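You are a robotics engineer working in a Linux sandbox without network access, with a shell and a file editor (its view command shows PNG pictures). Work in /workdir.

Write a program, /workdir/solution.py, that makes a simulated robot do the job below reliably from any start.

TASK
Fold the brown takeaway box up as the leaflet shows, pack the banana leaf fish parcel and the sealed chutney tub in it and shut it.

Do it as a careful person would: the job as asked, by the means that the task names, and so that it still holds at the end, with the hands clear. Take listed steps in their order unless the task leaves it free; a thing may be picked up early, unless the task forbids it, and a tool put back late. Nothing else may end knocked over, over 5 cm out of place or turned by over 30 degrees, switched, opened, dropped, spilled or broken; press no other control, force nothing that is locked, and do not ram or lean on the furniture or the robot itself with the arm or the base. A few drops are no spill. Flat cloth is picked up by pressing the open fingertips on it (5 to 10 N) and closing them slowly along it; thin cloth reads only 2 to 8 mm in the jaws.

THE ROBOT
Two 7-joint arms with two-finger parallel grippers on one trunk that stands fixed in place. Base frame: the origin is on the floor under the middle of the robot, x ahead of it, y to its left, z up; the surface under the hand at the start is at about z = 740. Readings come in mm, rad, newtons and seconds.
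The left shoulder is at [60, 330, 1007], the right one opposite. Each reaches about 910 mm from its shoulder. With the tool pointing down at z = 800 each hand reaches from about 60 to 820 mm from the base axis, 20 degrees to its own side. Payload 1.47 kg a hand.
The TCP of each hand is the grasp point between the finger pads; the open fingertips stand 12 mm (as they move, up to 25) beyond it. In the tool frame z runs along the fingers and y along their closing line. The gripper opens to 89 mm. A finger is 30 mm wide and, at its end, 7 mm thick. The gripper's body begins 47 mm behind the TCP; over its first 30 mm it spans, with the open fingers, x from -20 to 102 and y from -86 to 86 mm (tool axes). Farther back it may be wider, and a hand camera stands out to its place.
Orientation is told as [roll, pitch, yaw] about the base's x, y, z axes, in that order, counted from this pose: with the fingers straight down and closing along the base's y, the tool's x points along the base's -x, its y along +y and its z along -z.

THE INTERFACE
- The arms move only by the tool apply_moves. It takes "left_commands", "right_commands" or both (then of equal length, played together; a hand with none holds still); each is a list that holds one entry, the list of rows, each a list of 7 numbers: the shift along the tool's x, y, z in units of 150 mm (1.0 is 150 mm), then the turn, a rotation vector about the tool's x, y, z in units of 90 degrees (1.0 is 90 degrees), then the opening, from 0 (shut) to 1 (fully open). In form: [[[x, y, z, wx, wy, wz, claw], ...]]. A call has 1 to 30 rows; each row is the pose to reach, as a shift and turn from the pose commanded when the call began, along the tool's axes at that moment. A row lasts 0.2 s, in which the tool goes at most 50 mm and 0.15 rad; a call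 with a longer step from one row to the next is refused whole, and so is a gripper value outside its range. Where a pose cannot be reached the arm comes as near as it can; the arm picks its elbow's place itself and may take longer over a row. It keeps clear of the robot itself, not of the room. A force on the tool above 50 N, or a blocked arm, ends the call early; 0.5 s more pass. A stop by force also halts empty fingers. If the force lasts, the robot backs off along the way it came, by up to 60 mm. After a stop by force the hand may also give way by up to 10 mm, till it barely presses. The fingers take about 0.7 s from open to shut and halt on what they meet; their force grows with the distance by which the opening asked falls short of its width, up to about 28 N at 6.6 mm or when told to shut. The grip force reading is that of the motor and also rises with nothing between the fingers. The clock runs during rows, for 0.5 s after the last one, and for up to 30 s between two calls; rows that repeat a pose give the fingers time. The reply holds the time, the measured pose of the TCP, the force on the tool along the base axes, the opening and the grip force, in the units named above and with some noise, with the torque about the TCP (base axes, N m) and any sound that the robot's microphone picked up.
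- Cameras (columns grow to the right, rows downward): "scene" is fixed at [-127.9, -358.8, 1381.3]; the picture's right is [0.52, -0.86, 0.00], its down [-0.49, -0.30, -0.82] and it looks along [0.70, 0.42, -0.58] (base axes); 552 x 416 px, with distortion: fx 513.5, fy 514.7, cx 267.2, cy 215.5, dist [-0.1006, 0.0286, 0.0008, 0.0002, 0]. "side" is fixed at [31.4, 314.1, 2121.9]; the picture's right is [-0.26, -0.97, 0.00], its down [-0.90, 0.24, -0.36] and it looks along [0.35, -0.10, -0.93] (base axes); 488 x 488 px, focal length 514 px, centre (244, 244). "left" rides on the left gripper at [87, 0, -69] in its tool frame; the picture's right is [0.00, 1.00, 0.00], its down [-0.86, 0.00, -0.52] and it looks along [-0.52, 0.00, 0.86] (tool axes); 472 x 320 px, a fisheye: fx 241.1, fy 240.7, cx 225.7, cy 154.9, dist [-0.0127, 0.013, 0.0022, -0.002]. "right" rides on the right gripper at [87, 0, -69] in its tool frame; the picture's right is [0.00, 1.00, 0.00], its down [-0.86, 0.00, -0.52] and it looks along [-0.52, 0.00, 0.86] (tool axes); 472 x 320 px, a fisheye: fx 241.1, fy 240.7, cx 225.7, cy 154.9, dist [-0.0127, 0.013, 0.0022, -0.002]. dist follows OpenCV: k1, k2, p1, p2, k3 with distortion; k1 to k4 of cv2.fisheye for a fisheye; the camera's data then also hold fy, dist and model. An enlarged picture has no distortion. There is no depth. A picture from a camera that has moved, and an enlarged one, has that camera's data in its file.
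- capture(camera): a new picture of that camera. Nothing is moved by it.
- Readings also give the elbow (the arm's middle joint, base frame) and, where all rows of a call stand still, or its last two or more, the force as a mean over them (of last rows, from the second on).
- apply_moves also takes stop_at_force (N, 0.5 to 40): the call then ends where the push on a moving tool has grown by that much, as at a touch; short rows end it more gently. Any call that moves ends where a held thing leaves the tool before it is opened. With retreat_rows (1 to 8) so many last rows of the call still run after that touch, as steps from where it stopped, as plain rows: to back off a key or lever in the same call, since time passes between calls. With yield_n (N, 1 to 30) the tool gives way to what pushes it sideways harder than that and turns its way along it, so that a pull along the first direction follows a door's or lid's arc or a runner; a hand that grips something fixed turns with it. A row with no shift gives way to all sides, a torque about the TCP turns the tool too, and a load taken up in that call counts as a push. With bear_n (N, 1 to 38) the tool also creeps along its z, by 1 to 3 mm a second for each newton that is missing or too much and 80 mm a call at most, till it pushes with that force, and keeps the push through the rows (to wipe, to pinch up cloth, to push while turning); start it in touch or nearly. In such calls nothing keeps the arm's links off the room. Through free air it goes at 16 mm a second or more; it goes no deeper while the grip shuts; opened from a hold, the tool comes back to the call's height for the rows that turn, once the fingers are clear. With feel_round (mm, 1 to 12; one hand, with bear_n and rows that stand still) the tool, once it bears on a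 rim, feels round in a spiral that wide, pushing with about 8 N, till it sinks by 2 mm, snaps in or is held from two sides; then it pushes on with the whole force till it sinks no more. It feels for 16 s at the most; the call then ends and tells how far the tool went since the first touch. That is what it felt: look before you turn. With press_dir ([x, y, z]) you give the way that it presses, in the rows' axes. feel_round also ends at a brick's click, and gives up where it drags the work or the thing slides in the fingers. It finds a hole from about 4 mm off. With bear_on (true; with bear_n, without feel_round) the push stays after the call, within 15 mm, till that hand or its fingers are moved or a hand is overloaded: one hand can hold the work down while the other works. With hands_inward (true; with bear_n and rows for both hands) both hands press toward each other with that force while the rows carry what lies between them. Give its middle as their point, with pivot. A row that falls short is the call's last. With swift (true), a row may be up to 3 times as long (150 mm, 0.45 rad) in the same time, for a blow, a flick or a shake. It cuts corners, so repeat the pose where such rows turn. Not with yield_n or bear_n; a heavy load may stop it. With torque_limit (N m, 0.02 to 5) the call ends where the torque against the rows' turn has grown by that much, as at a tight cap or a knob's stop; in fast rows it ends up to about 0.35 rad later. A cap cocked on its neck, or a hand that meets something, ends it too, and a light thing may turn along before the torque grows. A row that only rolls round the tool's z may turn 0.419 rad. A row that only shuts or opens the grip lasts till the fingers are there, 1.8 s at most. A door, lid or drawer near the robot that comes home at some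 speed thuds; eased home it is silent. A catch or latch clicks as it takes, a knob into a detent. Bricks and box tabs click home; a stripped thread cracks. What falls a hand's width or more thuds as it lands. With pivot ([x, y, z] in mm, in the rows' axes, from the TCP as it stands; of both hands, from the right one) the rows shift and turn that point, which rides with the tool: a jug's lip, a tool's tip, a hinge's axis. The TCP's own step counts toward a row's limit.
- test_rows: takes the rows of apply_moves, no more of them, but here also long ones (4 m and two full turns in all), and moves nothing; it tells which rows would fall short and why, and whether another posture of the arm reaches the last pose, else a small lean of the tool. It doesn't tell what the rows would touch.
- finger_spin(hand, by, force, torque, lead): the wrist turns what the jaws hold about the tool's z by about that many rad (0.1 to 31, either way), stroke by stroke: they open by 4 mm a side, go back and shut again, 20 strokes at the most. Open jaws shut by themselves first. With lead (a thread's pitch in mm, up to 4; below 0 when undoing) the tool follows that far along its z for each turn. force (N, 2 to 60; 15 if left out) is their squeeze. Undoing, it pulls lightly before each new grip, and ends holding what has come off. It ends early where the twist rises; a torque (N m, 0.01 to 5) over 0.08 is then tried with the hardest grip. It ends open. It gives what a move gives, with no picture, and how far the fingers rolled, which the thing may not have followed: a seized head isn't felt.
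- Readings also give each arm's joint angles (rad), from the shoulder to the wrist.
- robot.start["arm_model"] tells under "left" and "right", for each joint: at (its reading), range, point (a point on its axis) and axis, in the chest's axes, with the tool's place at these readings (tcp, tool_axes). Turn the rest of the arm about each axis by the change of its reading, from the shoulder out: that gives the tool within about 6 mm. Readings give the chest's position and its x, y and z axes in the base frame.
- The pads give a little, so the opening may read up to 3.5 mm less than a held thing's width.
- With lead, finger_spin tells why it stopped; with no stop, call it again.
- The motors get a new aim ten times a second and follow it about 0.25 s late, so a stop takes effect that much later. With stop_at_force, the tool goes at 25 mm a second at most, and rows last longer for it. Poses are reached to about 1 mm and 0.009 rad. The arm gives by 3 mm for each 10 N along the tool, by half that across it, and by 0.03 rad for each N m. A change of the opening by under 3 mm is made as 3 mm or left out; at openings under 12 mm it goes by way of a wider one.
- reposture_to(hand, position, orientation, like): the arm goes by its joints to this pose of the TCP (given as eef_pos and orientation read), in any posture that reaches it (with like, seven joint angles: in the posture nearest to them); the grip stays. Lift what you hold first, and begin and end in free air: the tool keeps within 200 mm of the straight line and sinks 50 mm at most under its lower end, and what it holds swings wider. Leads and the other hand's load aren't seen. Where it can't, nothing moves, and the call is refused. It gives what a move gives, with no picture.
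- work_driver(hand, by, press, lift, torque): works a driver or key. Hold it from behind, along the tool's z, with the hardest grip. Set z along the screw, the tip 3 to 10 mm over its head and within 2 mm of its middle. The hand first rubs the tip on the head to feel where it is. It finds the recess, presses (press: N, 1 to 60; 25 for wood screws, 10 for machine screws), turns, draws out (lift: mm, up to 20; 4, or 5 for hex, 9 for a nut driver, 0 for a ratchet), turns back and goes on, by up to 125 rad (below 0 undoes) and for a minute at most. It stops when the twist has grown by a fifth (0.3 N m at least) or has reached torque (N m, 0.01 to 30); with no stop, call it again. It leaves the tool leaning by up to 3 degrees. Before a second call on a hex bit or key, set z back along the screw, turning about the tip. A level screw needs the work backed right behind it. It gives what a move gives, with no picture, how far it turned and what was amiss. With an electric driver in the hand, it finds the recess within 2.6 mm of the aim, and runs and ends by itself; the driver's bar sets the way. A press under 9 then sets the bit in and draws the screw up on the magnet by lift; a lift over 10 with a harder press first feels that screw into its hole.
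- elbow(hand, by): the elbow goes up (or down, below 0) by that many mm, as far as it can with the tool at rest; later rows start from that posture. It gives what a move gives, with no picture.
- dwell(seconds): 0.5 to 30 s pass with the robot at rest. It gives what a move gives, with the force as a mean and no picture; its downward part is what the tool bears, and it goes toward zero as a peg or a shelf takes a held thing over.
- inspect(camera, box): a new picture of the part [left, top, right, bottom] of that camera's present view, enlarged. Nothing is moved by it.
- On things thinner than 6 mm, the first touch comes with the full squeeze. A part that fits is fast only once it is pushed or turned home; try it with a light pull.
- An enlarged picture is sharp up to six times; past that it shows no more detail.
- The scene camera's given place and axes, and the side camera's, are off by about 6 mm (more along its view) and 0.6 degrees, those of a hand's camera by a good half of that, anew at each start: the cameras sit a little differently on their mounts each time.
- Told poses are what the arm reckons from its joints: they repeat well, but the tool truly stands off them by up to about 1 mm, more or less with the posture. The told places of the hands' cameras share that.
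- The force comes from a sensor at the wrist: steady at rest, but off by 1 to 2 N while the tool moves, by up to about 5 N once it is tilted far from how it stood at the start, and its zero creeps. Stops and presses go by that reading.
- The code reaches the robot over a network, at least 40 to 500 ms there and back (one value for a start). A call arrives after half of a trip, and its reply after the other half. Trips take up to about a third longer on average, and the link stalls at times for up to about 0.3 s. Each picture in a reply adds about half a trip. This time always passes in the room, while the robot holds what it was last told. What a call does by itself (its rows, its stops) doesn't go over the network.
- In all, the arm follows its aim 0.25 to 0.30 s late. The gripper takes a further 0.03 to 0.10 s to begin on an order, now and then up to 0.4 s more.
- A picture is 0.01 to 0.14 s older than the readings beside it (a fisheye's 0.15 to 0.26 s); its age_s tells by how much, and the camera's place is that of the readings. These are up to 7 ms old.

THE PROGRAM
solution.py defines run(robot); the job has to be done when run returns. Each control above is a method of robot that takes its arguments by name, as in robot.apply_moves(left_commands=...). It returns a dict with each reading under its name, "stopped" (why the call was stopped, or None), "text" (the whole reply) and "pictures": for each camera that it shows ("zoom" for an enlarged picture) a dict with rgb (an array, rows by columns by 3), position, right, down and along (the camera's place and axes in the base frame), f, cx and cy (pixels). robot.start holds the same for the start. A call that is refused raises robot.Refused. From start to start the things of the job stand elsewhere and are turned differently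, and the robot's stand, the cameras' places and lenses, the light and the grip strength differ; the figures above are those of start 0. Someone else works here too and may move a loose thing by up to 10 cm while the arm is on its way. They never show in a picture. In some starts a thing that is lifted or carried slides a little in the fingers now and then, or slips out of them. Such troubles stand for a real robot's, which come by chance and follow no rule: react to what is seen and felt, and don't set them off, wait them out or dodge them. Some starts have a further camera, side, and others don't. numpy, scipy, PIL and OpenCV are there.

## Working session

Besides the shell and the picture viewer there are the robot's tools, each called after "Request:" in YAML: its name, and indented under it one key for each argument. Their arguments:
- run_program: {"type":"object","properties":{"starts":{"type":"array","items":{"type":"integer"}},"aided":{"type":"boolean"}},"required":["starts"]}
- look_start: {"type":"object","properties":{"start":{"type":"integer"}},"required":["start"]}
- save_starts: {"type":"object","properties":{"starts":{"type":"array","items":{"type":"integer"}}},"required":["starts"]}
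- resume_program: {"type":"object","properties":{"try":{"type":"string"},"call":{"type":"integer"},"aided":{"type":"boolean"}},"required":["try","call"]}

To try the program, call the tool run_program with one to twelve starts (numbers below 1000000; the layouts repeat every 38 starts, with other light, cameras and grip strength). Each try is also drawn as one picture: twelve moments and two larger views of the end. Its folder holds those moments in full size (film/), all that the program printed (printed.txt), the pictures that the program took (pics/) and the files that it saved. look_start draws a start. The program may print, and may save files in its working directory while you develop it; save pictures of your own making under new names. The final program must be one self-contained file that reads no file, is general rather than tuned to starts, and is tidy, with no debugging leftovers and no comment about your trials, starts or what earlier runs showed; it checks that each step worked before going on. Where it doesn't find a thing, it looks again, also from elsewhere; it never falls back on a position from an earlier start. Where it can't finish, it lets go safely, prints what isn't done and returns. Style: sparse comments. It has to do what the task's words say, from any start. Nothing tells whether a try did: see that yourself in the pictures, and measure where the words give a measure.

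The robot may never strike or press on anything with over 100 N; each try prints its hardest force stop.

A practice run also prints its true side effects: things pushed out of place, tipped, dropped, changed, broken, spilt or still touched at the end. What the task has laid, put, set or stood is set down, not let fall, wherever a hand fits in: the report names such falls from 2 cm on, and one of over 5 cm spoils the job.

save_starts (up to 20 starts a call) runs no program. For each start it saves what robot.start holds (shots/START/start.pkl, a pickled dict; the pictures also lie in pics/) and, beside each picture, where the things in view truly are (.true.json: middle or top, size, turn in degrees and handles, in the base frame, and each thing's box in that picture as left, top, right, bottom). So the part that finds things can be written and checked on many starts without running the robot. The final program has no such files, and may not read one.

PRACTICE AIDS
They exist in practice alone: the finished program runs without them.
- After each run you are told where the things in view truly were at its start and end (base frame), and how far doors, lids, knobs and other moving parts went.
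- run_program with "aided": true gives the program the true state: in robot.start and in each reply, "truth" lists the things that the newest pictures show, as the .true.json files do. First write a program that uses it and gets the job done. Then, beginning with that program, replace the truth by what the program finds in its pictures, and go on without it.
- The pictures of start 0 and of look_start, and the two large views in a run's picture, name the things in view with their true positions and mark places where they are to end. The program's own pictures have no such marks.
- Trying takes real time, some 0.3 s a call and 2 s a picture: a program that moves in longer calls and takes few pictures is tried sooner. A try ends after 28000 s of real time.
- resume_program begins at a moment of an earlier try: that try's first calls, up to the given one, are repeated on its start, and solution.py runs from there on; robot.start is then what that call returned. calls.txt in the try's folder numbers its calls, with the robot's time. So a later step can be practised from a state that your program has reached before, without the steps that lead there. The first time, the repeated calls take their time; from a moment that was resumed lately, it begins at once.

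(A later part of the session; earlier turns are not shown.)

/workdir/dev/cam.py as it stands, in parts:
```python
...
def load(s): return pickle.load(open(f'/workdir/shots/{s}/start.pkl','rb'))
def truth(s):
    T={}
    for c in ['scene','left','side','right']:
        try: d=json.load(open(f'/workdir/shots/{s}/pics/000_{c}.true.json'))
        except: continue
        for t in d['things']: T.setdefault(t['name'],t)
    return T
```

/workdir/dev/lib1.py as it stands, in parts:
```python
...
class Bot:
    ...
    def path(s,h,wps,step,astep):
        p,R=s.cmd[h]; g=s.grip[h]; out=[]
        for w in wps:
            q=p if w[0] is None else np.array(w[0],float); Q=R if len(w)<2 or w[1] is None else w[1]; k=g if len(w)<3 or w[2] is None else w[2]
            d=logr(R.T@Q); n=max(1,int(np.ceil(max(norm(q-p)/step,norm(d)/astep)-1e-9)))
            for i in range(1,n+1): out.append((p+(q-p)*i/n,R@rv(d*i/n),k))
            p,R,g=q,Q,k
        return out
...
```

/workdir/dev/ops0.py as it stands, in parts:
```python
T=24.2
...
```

```bash
cd /workdir/dev; for f in e14.py e15.py ops3.py ops4.py ops5.py e27.py e28.py; do echo "#### $f"; cat $f; done
```

```text
#### e14.py
def clamp(b,h,X):
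    def N(y,z,w,t): return pair(b,h,X,A(y,z),A(y+w*cd(t),z+w*sd(t)))
    def play(wps,**kw):
        for k in range(3):
            r=b.do(h,wps,**kw)
            if not r['stopped']: break
            wps=wps[-1:]
    p=N(-132,26,86,26); b.do(h,[(p[0]+A(0,0,70),p[1],p[2]),p])
    b.do(h,[N(-112,32,86,27),N(-89,40,86,28),N(-89,40,86,28),N(-89,40,48,28),N(-89,40,48,28),N(-89,40,48,28)],step=10); b.rep(h,'up')
    for seg in ([(-89,34,48,20),(-89,26,47,14)],[(-88.5,20,43,9),(-88,14,35,2)],[(-88,9,27,-2)]*2):
        play([N(*k) for k in seg],step=4,astep=.05); b.rep(h,(seg[-1],b.last[h+'_grip_force']))
    for t in (-2,2,6,10,10,5,0,0):
        w=b.last[h+'_width']; p=N(-88,9,w,t)
        play([(p[0],p[1],0)]*5,step=4,astep=.03); b.rep(h,(t,b.last[h+'_grip_force'])); b.pic(p=(0,-80,30),half=110)
        assert norm(b.F(h))<30
    b.do(h,[b.tip(X,-83,12,OUT[h],88)]*5); b.pic(p=(0,-90,50),half=130)
def run(robot):
    b=Bot(robot); b.locate(); b.holder=('left',b.pose('left')[0]); h='right'
    b.do('right',[b.tip(40,-200,130,0)]); b.turn('right',-270)
    clamp(b,h,20)
#### e15.py
def run(robot):
    b=Bot(robot); b.locate(); b.holder=('left',b.pose('left')[0]); h='right'
    b.do(h,[b.tip(20,-83,90,-270,88),b.tip(20,-80,70,-270,0),b.tip(20,-80,70,-270,0),b.tip(20,-80,58,-270,0)]); b.pic(p=(50,-80,20),half=60)
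    for z in (53,50,46,42):
        r=b.do(h,[b.tip(20,-80,z,-270,0)]*3,step=2); b.rep(h,z); b.pic(p=(50,-80,20),half=60)
    print(r['text'],list(r))
    b.do(h,[b.tip(20,-80,100,-270,0)]); b.pic(p=(50,-80,20),half=60)
#### ops3.py
def fold(b,h,hinge,d,L,st,end,wait=8,pre=9):
    hinge=A(*hinge); d=A(*d)
    z0=floor(b,h,*(hinge+d*(L+22)),st)
    def P(th):
        r=L-I(th,[0,20,60],[pre,pre,6])
        return b.tip(*(hinge+d*(r*cd(th)+1.45*sd(th)+16)),z0+1.45+(r+I(th,[0,20,60],[pre,pre-3,0]))*sd(th)-1.45*cd(th)-.6*(th==0),st)
    b.do(h,[P(0),P(0)],step=4); b.rep(h,0)
    b.do(h,[P(t) for t in np.linspace(5,end,24)]+[P(end)]); b.rep(h,end); b.note(b.r.dwell(seconds=wait)); b.pic(p=(*hinge,20),half=120)
    b.do(h,[P(end-30),P(end-55),b.tip(*(hinge+d*28),L+8,st),b.tip(*(hinge+d*28),90,st)])
def carry(b,h,c,yaw):
    st=OUT[h]
    b.do(h,b.over(h,0,-83,st,w=45)+[b.tip(0,-83,20,st,45)]); p=b.tip(0,-83,20,st,9)
    b.do(h,[(p[0],p[1],0)]*4); print('w',b.last[h+'_width'])
    b.c=A(*c,740); b.yaw=yaw; b.B=rz(yaw); p=b.tip(0,-83,20,st,9)
    b.do(h,[(p[0],p[1],0)],step=15,astep=.06)
    b.do(h,[b.tip(0,-83,20,st,40)]*3+[b.tip(0,-83,100,st,40)])
#### ops4.py
def swing(b,h):
    st=0
    b.do(h,b.over(h,-94.4,215,st,110,36))
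    def P(th,w,back=0,g=None):
        y,z=108.4,15; t=I(th,[0,88],[-35,45])
        p,R,k=b.tip(-94.4,86.6+y*cd(th)-z*sd(th),1.45+y*sd(th)+z*cd(th),st,w,tx=t)
        return (p-R[:,2]*back,R,k if g is None else g)
    b.do(h,[P(0,36,70),P(0,36)],step=20); b.do(h,[P(0,3,g=0)]*4); b.rep(h,0)
    b.do(h,[P(t,3,g=0) for t in (10,20,30,40,50,60,70,80,88)],step=10,astep=.08); b.rep(h,88)
    b.note(b.r.dwell(seconds=8))
    b.do(h,[P(t,3,g=0) for t in (80,70,60,50,42)],step=10,astep=.08); b.rep(h,42)
    b.do(h,[P(42,36)]*3+[P(42,36,60),b.tip(-94,120,220,0,36)])
def pack(b,h,name,X,Y,w0,ws):
    t=b.truth[name]; c=A(*t['centre'][:2],749); yaw=t['yaw']
    st=yaw-b.yaw
    st=min((st+180*k for k in range(-4,3)),key=lambda a:abs(a+230))
    q=b.B.T@(c-b.c); print(name,q,st)
    b.do(h,b.over(h,q[0],q[1],st,70,w0))
    b.do(h,[b.tip(q[0],q[1],q[2],st,w0)]*2,step=20); p=b.tip(*q,st,52)
    for w in ws:
        r=b.do(h,[(p[0],p[1],w/88.8)]*3); print('   ask',w,r[h+'_width'],r[h+'_grip_force'],b.F(h))
    b.do(h,[(p[0]+A(0,0,k),) for k in (2,6,13,23,35,47,57,63,66)]); r=b.note(b.r.dwell(seconds=.5)); print('   load',r[h+'_ft_force'],r[h+'_width'],r[h+'_grip_force'])
    g=b.grip[h]; s2=-270
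    b.do(h,[(a[0],a[1] if len(a)>1 else None,g) for a in b.over(h,X,Y,s2,75,52)],step=15)
    p=b.tip(X,Y,8,s2,52)
    b.do(h,[(p[0],p[1],g)]*2,step=10); b.rep(h,'down')
    b.do(h,[(p[0],p[1],64/88.8)]*3+[(p[0]+A(0,0,80),)])
#### ops5.py
JC=A(.61,1.07,1.46,1.09,3.57,2.,0)*1e-6
def give(b,h):
    if not hasattr(b,'arms'): b.arms={k:Arm(b.r.start['arm_model'][k],A(0,0,1007)) for k in HANDS}
    p,R,J,_=b.arms[h].fk(b.last[h+'_joint angles']); r=R[:,2]*24.2
    J=J[:3]+np.cross(J[3:].T,r).T
    return (J*JC)@J.T+R@np.diag([.25,.25,.296])@R.T
def push(b,h,wp,f,C=None):
    C=give(b,h) if C is None else C
    return (wp[0]-C@(b.B@A(*f)),)+wp[1:]
def hold(b,h,x,y,st,lat=(0,0),f=34):
    b.do(h,[b.tip(x,y,z,st) for z in (9,6,4,3,2,1.5,1.5)]); C=give(b,h)
    p,R=b.pose(h); off=b.cmd[h][0]-p+C@b.force(h); wp=(p+off,b.cmd[h][1],0)
    b.do(h,[push(b,h,wp,(0,0,f*.6),C)]+[push(b,h,wp,(*lat,f),C)]*2,step=4)
    b.holder=(h,b.pose(h)[0]); b.held=wp; print('hold',h,b.pose(h)[0]-p,b.F(h),off)
def unhold(b,z=90):
    h=b.holder[0]; b.c=b.c+b.B@b.shift(); b.holder=None; p=b.pose(h)[0]
    return [((b.cmd[h][0]+p)/2,),(p+A(0,0,1),),(p+A(0,0,8),),(p+A(0,0,z),)]
def fold(b,h,hinge,d,L,st,end,wait=8,f0=18):
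    hinge=A(*hinge); d=A(*d)
    z0=floor(b,h,*(hinge+d*(L+22)),st); C=give(b,h); ref=0
    def P(th,fz=0):
        r=L-I(th,[0,45,70],[0,1,6]); fr=I(th,[0,42,65,85],[f0,f0,8,0]); ft=I(th,[0,12,90],[0,5.5,4.5])
        wp=b.tip(*(hinge+d*(r*cd(th)+1.45*sd(th)+16+ref)),z0+1.45+r*sd(th)-1.45*cd(th),st)
        return push(b,h,wp,(*(d*(fr*cd(th)+ft*sd(th))),fr*sd(th)-ft*cd(th)+fz),C)
    b.do(h,[push(b,h,b.tip(*(hinge+d*(L+16)),z0,st),(0,0,3),C),P(0,3),P(0,3)],step=3); b.rep(h,0)
    ref=(b.at(h)+b.shift()-A(*hinge,0))[:2]@d-L-16; print('   ref',ref)
    for seg in ((0,3,6,10,14,18),(22,26,30,34),(38,42,46),(50,55,60),(65,70,78,86)):
        b.do(h,[P(t) for t in seg]); b.rep(h,seg[-1])
    b.do(h,[P(t) for t in np.arange(end,86,-7)[::-1]]+[P(end)]); b.rep(h,end); b.note(b.r.dwell(seconds=wait)); b.pic(p=(*hinge,20),half=120)
    def Q(th): return b.tip(*(hinge+d*((L-6)*cd(th)+1.45*sd(th)+16+ref)),z0+1.45+(L-6)*sd(th)-1.45*cd(th),st)
    b.do(h,[Q(end-20),Q(end-40),Q(end-65),Q(end-75),(Q(end-75)[0]+A(0,0,60),)])
#### e27.py
def run(robot):
    b=Bot(robot); b.locate()
    b.do('left',b.over('left',-15,362,180))
    b.do('right',b.over('right',25,175,-270))
    hold(b,'right',25,175,-270,(0,-5))
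    fold(b,'left',(-15,299.3),(0,1),41.2,180,100,wait=4)
    b.go(right=unhold(b)); b.locate()
    b.go(left=b.over('left',-55,232,270),right=b.over('right',158,232,-270))
    hold(b,'left',-55,232,270,(-5,0))
    fold(b,'right',(94.4,232),(1,0),41.8,-270,157)
    b.go(left=unhold(b)); b.locate()
    g='right'; st=-270
    b.do(g,b.over(g,55,-83,st,w=40)+[b.tip(55,-83,20,st,40)]); p=b.tip(55,-83,20,st,9)
    b.do(g,[(p[0],p[1],0)]*4)
    swing(b,'left')
    b.c=A(400,110,740); b.yaw=-90; b.B=rz(-90); p=b.tip(55,-83,20,st,9)
    b.go(left=b.over('left',-10,290,180,200),right=[(p[0],p[1],0)],step=15)
    b.do(g,[b.tip(55,-83,20,st,30)]*3+[b.tip(55,-83,100,st,30)]); b.locate()
    pack(b,g,'banana leaf fish parcel',-32,10,76,(54,45))
    pack(b,g,'sealed chutney tub',52,10,76,(54,46))
    b.locate()
#### e28.py
def run(robot):
    b=Bot(robot); b.locate(); g='right'; h='left'; X=0; st=180
    def S(y,z): return b.tip(0,y,z,-270,0,tx=15)
    def P(th): return b.tip(X,86.6+212*cd(th)+1.45*sd(th)+16,212*sd(th)-18,st)
    def Q(d,r=140): return b.tip(X,86.6-r*sd(d)+1.45*cd(d)+16,51.45+r*cd(d)+1.45*sd(d),st)
    b.go(right=[S(-110,90),S(-100,30),S(-95.5,30)],left=[b.tip(X,290,115,st)],step=25)
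    b.do(h,[P(t) for t in (38,42,46,50,55,60,65,70,75,80,85,90)]+[Q(d) for d in (4,8,12,16,20,24,28,32,36,40)]); b.rep(h,40); b.rep(g,40); b.pic(p=(0,50,100),half=220)
    b.do(g,[S(-135,58)],step=20)
    b.do(h,[Q(44),Q(48),Q(52),Q(56),Q(60,120),Q(62,100),Q(64,75),Q(66,50),Q(70,50)],step=12); b.rep(h,70); b.pic(p=(0,0,50),half=160)
    for y in (-100,-90,-81):
        b.do(g,[S(y,58)]*2,step=5); b.rep(g,y); b.rep(h,y); b.pic(p=(0,-60,60),half=120)
    for d in (75,80,84):
        b.do(h,[Q(d,50)]*2,step=2); b.rep(h,d); b.rep(g,d); b.pic(p=(0,-60,60),half=120)
        assert norm(b.F(h))<20
    b.do(g,[S(-110,58),b.tip(100,-140,100,-270)],step=20)
    b.do(h,[Q(84,50),Q(82,90),Q(82,135)],step=10); b.rep(h,82); b.pic(p=(0,0,50),half=160)
    for seg in ((85,87),(89,),(90.5,)):
        r=b.do(h,[Q(d,135) for d in seg]+[Q(seg[-1],135)]*2,step=3); b.rep(h,seg[-1]); b.pic(p=(0,0,50),half=160)
        if norm(b.F(h))>15: break
    b.note(b.r.dwell(seconds=8))
    b.do(h,[b.tip(X,-32,60,st),b.tip(X,-32,70,st)],step=3); b.pic(p=(0,0,50),half=160)
    b.do(h,[b.tip(X,-32,200,st)]); b.pic(p=(0,0,50),half=160)
    b.note(b.r.dwell(seconds=20)); b.pic(p=(0,0,50),half=160)
```

```bash
cd /workdir/dev; for f in e10.py e11.py e12.py e13.py e16.py e17.py e26.py cam.py; do echo "#### $f"; cat $f; done; cat ../geo.py | head -50; nproc; free -g
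```

```text
#### e10.py
def floor(b,h,x,y,st,**kw):
    b.do(h,[b.tip(x,y,z,st,**kw) for z in (6,3,1.5,0,-1,-2,-2)])
    z0=b.B.T@(b.pose(h)[0]-b.tip(x,y,0,st,**kw)[0]); print('   z0 %.1f'%z0[2],b.F(h)); return z0[2]
def drag2(b,h,x,y,st,w,c,yaw,n):
    b.do(h,b.over(h,x,y,st,w=w)+[b.tip(x,y,6,st,w),b.tip(x,y,2,st,w)])
    p,R=b.cmd[h]; D=rz(yaw-b.yaw); c=A(*c,740)
    b.do(h,[(p,)]*7+[(c+D@(p-b.c),D@R),(None,)],step=8,astep=.05,bear_n=n); b.sync(h); print('drag',b.F(h),b.last[h+'_width'],b.pose(h)[0]-p)
    b.do(h,[(b.pose(h)[0]+A(0,0,35),)]); b.sync(h); b.locate()
def run(robot):
    k={860:0,72:1,695:2}[int(robot.start['pictures']['scene']['position'][0])]
    end=(157,150,165)[k]
    b=Bot(robot); b.locate(); W=b.W
    b.posture('left',W(-100,0,160),b.Rt(270)); b.posture('right',W(170,0,160),b.Rt(-270))
    drag2(b,'left',0,20,270,(60,0,85)[k],(440,131),-85,(20,20,10)[k])
    drag2(b,'left',0,20,270,(60,0,85)[k],(440,131),-90,(20,20,10)[k])
    b.go(left=b.over('left',-65,0,270,40),right=b.over('right',170,0,-270)+[b.tip(170,0,15,-270)])
    b.hold('left',-65,0,270)
    side(b,'right',1,-270,end,wait=10)
    b.go(left=b.unhold()); b.locate()
    b.go(left=b.over('left',-170,0,270)+[b.tip(-170,0,15,270)],right=b.over('right',62,0,-270))
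    b.hold('right',62,0,-270)
    side(b,'left',-1,270,end,wait=10); b.pic()
    ear(b,'left',-1,-1,270); b.pic(); ear(b,'left',-1,1,270)
    b.go(right=b.unhold()); b.locate()
    b.go(left=b.over('left',-65,20,270),right=b.over('right',130,-60,-270))
    b.hold('left',-65,20,270,22)
    ear(b,'right',1,1,-270); ear(b,'right',1,-1,-270)
    b.go(left=b.unhold()); b.pic(); b.locate()
#### e11.py
def ear(b,h,sx,sy,st,end=140,z=14,trace=(),wait=0):
    def P(ph,d=1.5,z=z,r=44):
        n=A(cd(ph),sd(ph)); e=A(-sd(ph),cd(ph))
        c=e*r+n*(1.45-d)+A(16*np.clip(n[0]*4,-1,1),9*np.clip(n[1]*4,-1,1))
        return b.tip(sx*(99+c[0]),sy*(83.2+c[1]),z,st)
    b.do(h,[P(-25,-14,90,30),P(-25,-14,z,30)]); a=-20
    for e in (*trace,end):
        b.do(h,[P(t) for t in list(range(a,e,10))+[e]*2],step=12); a=e
        if trace: b.rep(h,e); b.pic(p=(sx*70,sy*80,20),half=90)
        assert norm(b.F(h))<8
    if wait: b.note(b.r.dwell(seconds=wait))
    b.do(h,[P(t) for t in (end-15,end-30,100,90,80)]+[P(80,-4)])
    if trace: b.pic(p=(sx*70,sy*80,20),half=90)
    b.do(h,[P(80,-6,90)]); b.pic(p=(sx*70,sy*80,20),half=90)
def reset(b,h,sg,st):
    b.do(h,[b.tip(sg*135,0,90,st),b.tip(sg*135,0,30,st)])
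    for x in (113,110):
        b.do(h,[b.tip(sg*x,0,30,st)]*3,step=8); b.rep(h,x); b.pic(p=(sg*70,0,20),half=120)
    b.note(b.r.dwell(seconds=4))
    b.do(h,[b.tip(sg*130,0,30,st),b.tip(sg*130,0,90,st)],step=15);b.pic(p=(sg*70,0,20),half=120)
def run(robot):
    b=Bot(robot); b.locate(); b.holder=('left',b.pose('left')[0])
    ear(b,'right',1,1,-270,145,trace=(30,60,90,115),wait=8); ear(b,'right',1,-1,-270,150,wait=8)
    reset(b,'right',1,-270)
#### e12.py
def run(robot):
    b=Bot(robot); b.locate(); b.holder=('left',b.pose('left')[0]); b.go(left=b.unhold())
    b.go(left=b.over('left',-130,-130,270),right=b.over('right',62,0,-270))
    b.hold('right',62,0,-270)
    ear(b,'left',-1,-1,270,a=50); ear(b,'left',-1,1,270,a=50); reset(b,'left',-1,270)
    b.go(right=b.unhold()); b.locate()
    b.go(left=b.over('left',-70,55,270,120),right=b.over('right',100,-150,-270,120))
    b.turn('right',0)
    b.go(left=b.over('left',-35,50,270,40),right=b.over('right',15,-216,0))
    b.hold('left',-35,50,270,tx=-15)
    crank(b,'right',15)
#### e13.py
def run(robot):
    b=Bot(robot); b.locate(); b.holder=('left',b.pose('left')[0]); h='right'; b.rep(h,'start')
    for y,z in ((-49,13),(-53,15),(-57,16),(-61,16),(-65,15),(-69,13),(-73,12),(-76,12)):
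        b.do(h,[b.tip(15,y,z,0)]*2,step=3); b.rep(h,y); b.pic(p=(0,-80,30),half=110)
        if norm(b.F(h))>20: break
    b.do(h,[b.tip(15,-50,12,0),b.tip(15,-45,100,0)]); b.pic(p=(0,-80,30),half=110)
#### e16.py
def run(robot):
    b=Bot(robot); b.locate(); b.holder=('left',b.pose('left')[0])
    b.go(left=b.unhold(150))
    b.go(left=[(A(330,480,950),)],right=[(A(330,-300,950),)])
    for p in ((60,170,0),(60,290,0),(-60,170,0),(-60,290,0)): b.zoom('side',b.W(*p),110)
    print(b.c,b.yaw,b.truth['lid'])
#### e17.py
def run(robot):
    b=Bot(robot); b.locate()
    b.posture('right',b.W(0,-83,140),b.Rt(-270))
    carry(b,'right',(330,110),-90); b.locate()
    b.do('right',b.over('right',158,232,-270,120))
    b.posture('left',b.W(-55,232,140),b.Rt(270))
    b.do('left',b.over('left',-55,232,270,40)); b.hold('left',-55,232,270)
    fold(b,'right',(94.4,232),(1,0),41.8,-270,155)
    b.go(left=b.unhold()); b.locate()
    b.go(left=b.over('left',-158,232,270),right=b.over('right',55,232,-270))
    b.hold('right',55,232,-270)
    fold(b,'left',(-94.4,232),(-1,0),41.8,270,155)
    b.go(right=b.unhold()); b.locate()
    b.do('left',b.over('left',-15,362,180))
    b.do('right',b.over('right',25,175,-270))
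    b.hold('right',25,175,-270)
    fold(b,'left',(-15,299.3),(0,1),41.2,180,155,pre=10)
    b.go(right=b.unhold()); b.locate(); b.pic(p=(0,200,20))
#### e26.py
def run(robot):
    b=Bot(robot); b.c=A(0,0,740); b.B=np.eye(3); log=open('k.txt','w')
    for pl,pr,yl,yr in (((330,370),(560,-100),180,-180),((520,350),(690,-150),90,-90)):
        T={'left':(A(*pl,764.2),rz(yl)@R0),'right':(A(*pr,764.2),rz(yr)@R0)}
        for h in HANDS: b.posture(h,T[h][0]+A(0,0,100),T[h][1])
        def mv(d,n=5,step=3):
            b.go(**{h:[(T[h][0]+A(*d),T[h][1],0)]*n for h in HANDS},step=step)
            for h in HANDS:
                p,R=b.pose(h); q,Q=b.cmd[h]; r=b.last
                print(repr((h,r[h+'_joint angles'],(q-p).round(2).tolist(),logr(Q@R.T).round(4).tolist(),r[h+'_ft_force'],r[h+'_wrist_torque'],(p+R[:,2]*24.2-T[h][0]+A(0,0,24.2)).round(2).tolist(),d)),file=log)
        mv((0,0,10),step=30)
        for d in ((0,0,2),(0,0,0),(0,0,-2),(0,0,-5),(0,0,-10),(0,0,-14),(6,0,-14),(0,0,-14),(-6,0,-14),(0,0,-14),(0,6,-14),(0,0,-14),(0,-6,-14),(0,0,-14),(0,0,-7),(0,0,3)): mv(d)
        mv((0,0,100),1,40)
#### cam.py
import numpy as np, cv2, pickle, json
def project(c,P):
    d=np.asarray(P,float)-np.asarray(c['position']); z=d@np.asarray(c['along']); z=np.where(z>1e-3,z,np.nan)
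    x=d@np.asarray(c['right'])/z; y=d@np.asarray(c['down'])/z
    m=c.get('model'); r2=x*x+y*y
    if m=='fisheye':
        k=c['dist']; r=np.sqrt(r2)+1e-12; t=np.arctan(r); t2=t*t
        s=t*(1+t2*(k[0]+t2*(k[1]+t2*(k[2]+t2*k[3]))))/r; x,y=x*s,y*s
    elif m:
        k1,k2,p1,p2,k3=c['dist']; s=1+r2*(k1+r2*(k2+r2*k3))
        x,y=x*s+2*p1*x*y+p2*(r2+2*x*x),y*s+p1*(r2+2*y*y)+2*p2*x*y
        x=np.where(r2<1.2,x,np.nan)
    return np.stack([c['cx']+c['f']*x,c['cy']+c.get('fy',c['f'])*y],-1)
def topview(c,x0=150,x1=1150,y0=-650,y1=800,res=3.,z=741):
    xs=np.arange(x1,x0,-res); ys=np.arange(y1,y0,-res)
    X,Y=np.meshgrid(xs,ys,indexing='ij'); uv=np.nan_to_num(project(c,np.stack([X,Y,X*0+z],-1)),nan=-9).astype(np.float32)
    return cv2.remap(c['rgb'],uv[...,0],uv[...,1],cv2.INTER_LINEAR)
def load(s): return pickle.load(open(f'/workdir/shots/{s}/start.pkl','rb'))
def truth(s):
    T={}
    for c in ['scene','left','side','right']:
        try: d=json.load(open(f'/workdir/shots/{s}/pics/000_{c}.true.json'))
        except: continue
        for t in d['things']: T.setdefault(t['name'],t)
    return T
import json,pickle,collections
import numpy as np
acc=collections.defaultdict(list)
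for s in range(38):
    T={}
    for c in ['scene','left','side','right']:
        try: d=json.load(open(f'shots/{s}/pics/000_{c}.true.json'))
        except: continue
        for t in d['things']: T.setdefault(t['name'],t)
    b=T['brown takeaway box']
    # refine yaw from parts
    f=np.array(T['brown takeaway box front wall']['centre']) if 'brown takeaway box front wall' in T else None
    a=np.radians(b['yaw']); R=np.array([[np.cos(a),-np.sin(a),0],[np.sin(a),np.cos(a),0],[0,0,1]]); c=np.array(b['centre'])
    for n,t in T.items():
        if 'pivot' in t:
            acc[n].append(np.r_[R.T@(np.array(t['centre'])-c),R.T@(np.array(t['pivot'])-c),R.T@np.array(t['axis']),R.T@(np.array(t.get('handles',[t['centre']])[0])-c),t['shut_open']])
        elif 'top' in t: acc[n].append(np.r_[R.T@(np.array(t['top'])-c)])
np.set_printoptions(precision=1,suppress=True,linewidth=200)
for n,v in acc.items(): print(n[19:].ljust(18),len(v),np.mean(v,0), np.std(v,0).max().round(1))
2
               total        used        free      shared  buff/cache   available
Mem:               3           0           3           0           0           3
Swap:              0           0           0
```

View /workdir/pics/tops.png

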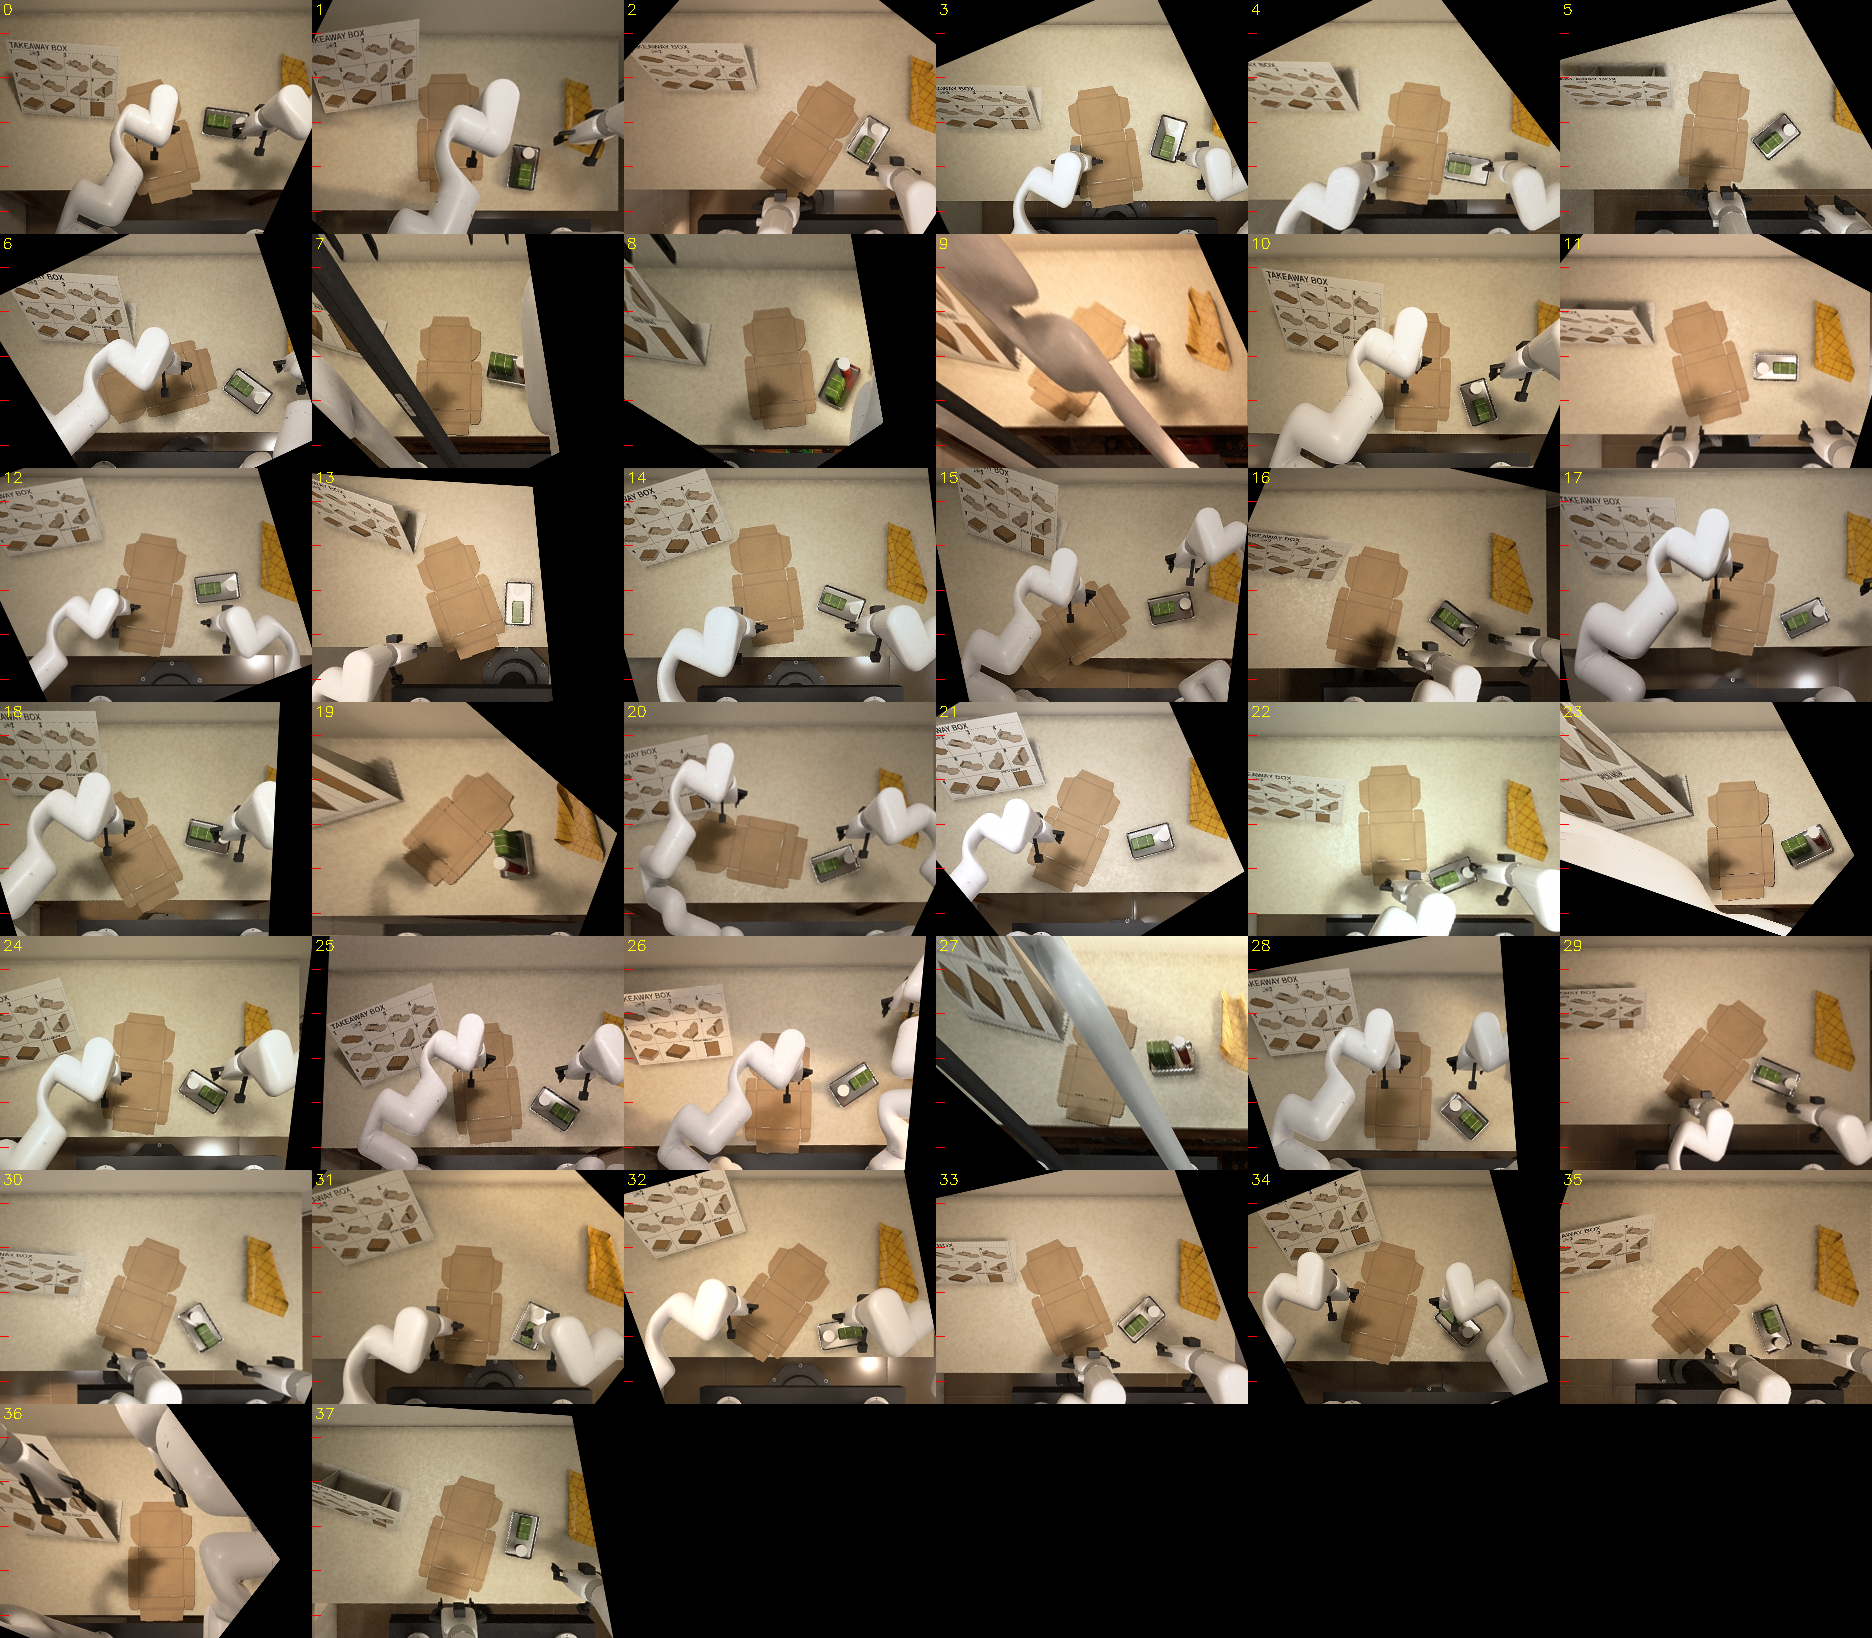

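View /workdir/start0/pics/000_scene.png

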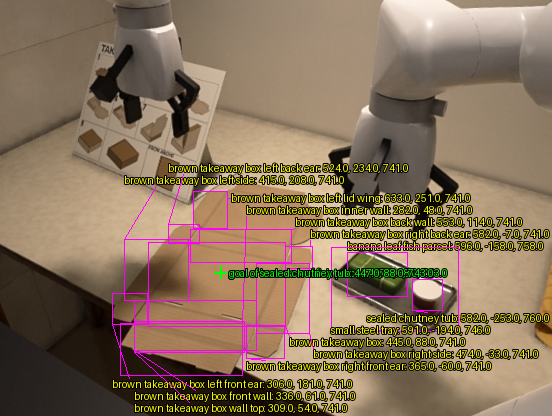

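```bash
cd /workdir/dev; cat > /tmp/t.py <<'E'
import sys; sys.path.insert(0,'/workdir/dev')
from cam import *
np.set_printoptions(precision=0,suppress=True,linewidth=200)
names=set()
for s in range(38):
    S=load(s); T=truth(s); names|=set(T)
    b=T['brown takeaway box']; t=T.get('small steel tray')
    print(s,np.array(S['left_eef_pos']),np.array(S['right_eef_pos']),np.round(S['left_orientation'],2).tolist(),'box',b['centre'][:2],b['yaw'],'tray',t and (t['centre'][:2],t['yaw']), 'side' in S['pictures'])
print([n for n in names if 'takeaway' not in n])
print(S.keys()); print(S['arm_model']['left']['range'])
E
python3 /tmp/t.py; ls ../runs | tail -5; ls ../runs/001* ../runs/002* | head -40
```

```text
0 [ 428.  177. 1044.] [ 459. -190.  982.] [0.0, 0.0, 0.0] box [445.0, 88.0] -76.0 tray ([591.0, -194.0], -8.0) True
1 [ 408.  218. 1076.] [ 429. -174. 1009.] [-0.0, 0.0, 0.0] box [475.0, 178.0] -89.0 tray ([392.0, -152.0], 82.0) True
2 [ 389.   42. 1082.] [ 469. -299. 1017.] [0.0, 0.0, 0.0] box [463.0, 3.0] -123.0 tray ([525.0, -301.0], 59.0) True
3 [ 445.  126. 1056.] [ 459. -293. 1030.] [0.0, 0.0, 0.0] box [420.0, 37.0] -82.0 tray ([529.0, -241.0], 73.0) True
4 [443. 134. 995.] [ 441. -302.  996.] [-0.0, 0.0, 0.0] box [430.0, 62.0] -98.0 tray ([388.0, -187.0], -10.0) True
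5 [ 444.  130. 1005.] [ 416. -202. 1031.] [0.0, 0.0, 0.0] box [488.0, 107.0] -96.0 tray ([540.0, -174.0], 40.0) True
6 [463.  12. 999.] [ 474. -431.  974.] [0.0, 0.0, 0.0] box [490.0, 29.0] 14.0 tray ([432.0, -314.0], -37.0) True
7 [ 442.  240. 1002.] [ 442. -136. 1018.] [0.0, 0.0, 0.0] box [446.0, 189.0] -92.0 tray ([534.0, -93.0], -11.0) True
8 [ 431.  169. 1013.] [ 424. -186. 1082.] [0.0, 0.0, 0.0] box [470.0, 100.0] -83.0 tray ([466.0, -168.0], 65.0) True
9 [ 411.  213. 1068.] [ 502. -102. 1032.] [0.0, -0.0, 0.0] box [529.0, 219.0] -123.0 tray ([587.0, -129.0], 92.0) True
10 [ 444.  132. 1002.] [ 412. -210. 1030.] [0.0, 0.0, 0.0] box [454.0, 45.0] -92.0 tray ([390.0, -225.0], 108.0) True
11 [ 425.  182. 1077.] [ 444. -235. 1079.] [0.0, 0.0, 0.0] box [502.0, 128.0] -74.0 tray ([555.0, -164.0], 179.0) True
12 [489. 215. 989.] [ 432. -165. 1016.] [0.0, 0.0, 0.0] box [499.0, 127.0] -100.0 tray ([602.0, -190.0], 7.0) True
13 [ 406.  222. 1053.] [ 458. -659.  984.] [0.0, 0.0, 0.0] box [505.0, 126.0] -70.0 tray None True
14 [ 415.  205. 1077.] [ 419. -197. 1065.] [0.0, 0.0, 0.0] box [547.0, 146.0] -82.0 tray ([534.0, -182.0], -21.0) True
15 [ 436.  154. 1029.] [ 582. -263.  986.] [0.0, 0.0, 0.0] box [458.0, 126.0] 33.0 tray ([523.0, -266.0], 11.0) True
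16 [ 408.  219. 1064.] [ 448. -120. 1036.] [0.0, 0.0, 0.0] box [446.0, 277.0] -104.0 tray ([448.0, -118.0], -38.0) True
17 [ 555.   87. 1002.] [ 481. -429. 1057.] [0.0, -0.0, 0.0] box [516.0, -3.0] -100.0 tray ([475.0, -296.0], 24.0) True
18 [ 460.  272. 1000.] [ 440. -141.  995.] [-0.0, 0.0, 0.0] box [405.0, 171.0] -62.0 tray ([533.0, -132.0], -13.0) True
19 [ 468.  257. 1018.] [ 371. -127. 1075.] [-0.0, -0.0, 0.0] box [532.0, 176.0] -132.0 tray ([461.0, -132.0], -83.0) True
20 [ 564.  353. 1025.] [ 446. -125. 1011.] [0.0, 0.0, 0.0] box [478.0, 181.0] -11.0 tray ([420.0, -142.0], 19.0) True
21 [ 459.  226. 1006.] [ 381. -570. 1078.] [0.0, 0.0, 0.0] box [509.0, 209.0] -114.0 tray None True
22 [ 414.  207. 1084.] [ 451. -101. 1000.] [0.0, 0.0, -0.0] box [522.0, 165.0] -87.0 tray ([372.0, -100.0], 22.0) True
23 [ 455.   84. 1052.] [ 446. -381. 1074.] [0.0, 0.0, -0.0] box [466.0, -9.0] -87.0 tray ([503.0, -316.0], 25.0) True
24 [ 437.  306. 1001.] [ 449. -114. 1014.] [0.0, 0.0, 0.0] box [460.0, 185.0] -97.0 tray ([450.0, -105.0], 147.0) True
25 [ 450.  104. 1012.] [ 386. -255. 1072.] [0.0, 0.0, 0.0] box [411.0, 28.0] -85.0 tray ([366.0, -272.0], 146.0) True
26 [ 378.  103. 1066.] [ 665. -330.  966.] [0.0, 0.0, 0.0] box [358.0, 113.0] -91.0 tray ([465.0, -221.0], -147.0) True
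27 [ 374.  116. 1080.] [ 320. -635. 1025.] [0.0, 0.0, 0.0] box [500.0, 82.0] -100.0 tray None True
28 [ 434.  160. 1039.] [ 442. -134. 1014.] [0.0, 0.0, 0.0] box [394.0, 131.0] -92.0 tray ([352.0, -166.0], 137.0) True
29 [ 463.  238. 1032.] [ 439. -147. 1006.] [0.0, 0.0, 0.0] box [540.0, 143.0] -127.0 tray ([512.0, -163.0], -23.0) True
30 [ 406.  320. 1057.] [ 384.  -79. 1064.] [0.0, 0.0, 0.0] box [500.0, 201.0] -111.0 tray ([442.0, -79.0], 122.0) True
31 [ 440.  145. 1023.] [ 416. -202. 1071.] [-0.0, -0.0, 0.0] box [469.0, 96.0] -94.0 tray ([451.0, -193.0], 65.0) True
32 [477. 241. 983.] [ 434. -160. 1069.] [0.0, -0.0, 0.0] box [486.0, 147.0] -124.0 tray ([403.0, -172.0], -170.0) True
33 [ 425.  183. 1070.] [ 448. -114. 1036.] [0.0, 0.0, 0.0] box [509.0, 191.0] -67.0 tray ([492.0, -117.0], 42.0) True
34 [ 493.  306. 1013.] [ 450. -108. 1046.] [0.0, 0.0, 0.0] box [491.0, 210.0] -105.0 tray ([468.0, -146.0], -46.0) True
35 [ 416.  204. 1014.] [ 446. -125. 1015.] [0.0, -0.0, 0.0] box [518.0, 197.0] -136.0 tray ([437.0, -137.0], -69.0) True
36 [ 443.  134. 1013.] [ 467. -261. 1015.] [0.0, 0.0, 0.0] box [366.0, 66.0] -89.0 tray ([403.0, -258.0], 41.0) True
37 [ 423.  188. 1030.] [ 517. -209.  976.] [-0.0, -0.0, -0.0] box [476.0, 155.0] -106.0 tray ([559.0, -131.0], -101.0) True
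['banana leaf fish parcel', 'sealed chutney tub', 'yellow napkin', 'small steel tray']
dict_keys(['stopped', 'text', 'time', 'left_eef_pos', 'left_orientation', 'left_ft_force', 'left_wrist_torque', 'left_width', 'left_grip_force', 'left_joint angles', 'left_elbow', 'right_eef_pos', 'right_orientation', 'right_ft_force', 'right_wrist_torque', 'right_width', 'right_grip_force', 'right_joint angles', 'right_elbow', 'chest position', 'chest axes', 'pictures', 'arm_model'])
[[-3.05433, 3.05433], [-2.02458, 2.05949], [-3.05433, 3.05433], [-0.05236, 3.15905], [-3.05433, 3.05433], [-1.65806, 3.10669], [-3.05433, 3.05433]]
047_start28
048_start28
049_start28
050_start28
051_start28ls: cannot access '../runs/001*': No such file or directory
ls: cannot access '../runs/002*': No such file or directory
```

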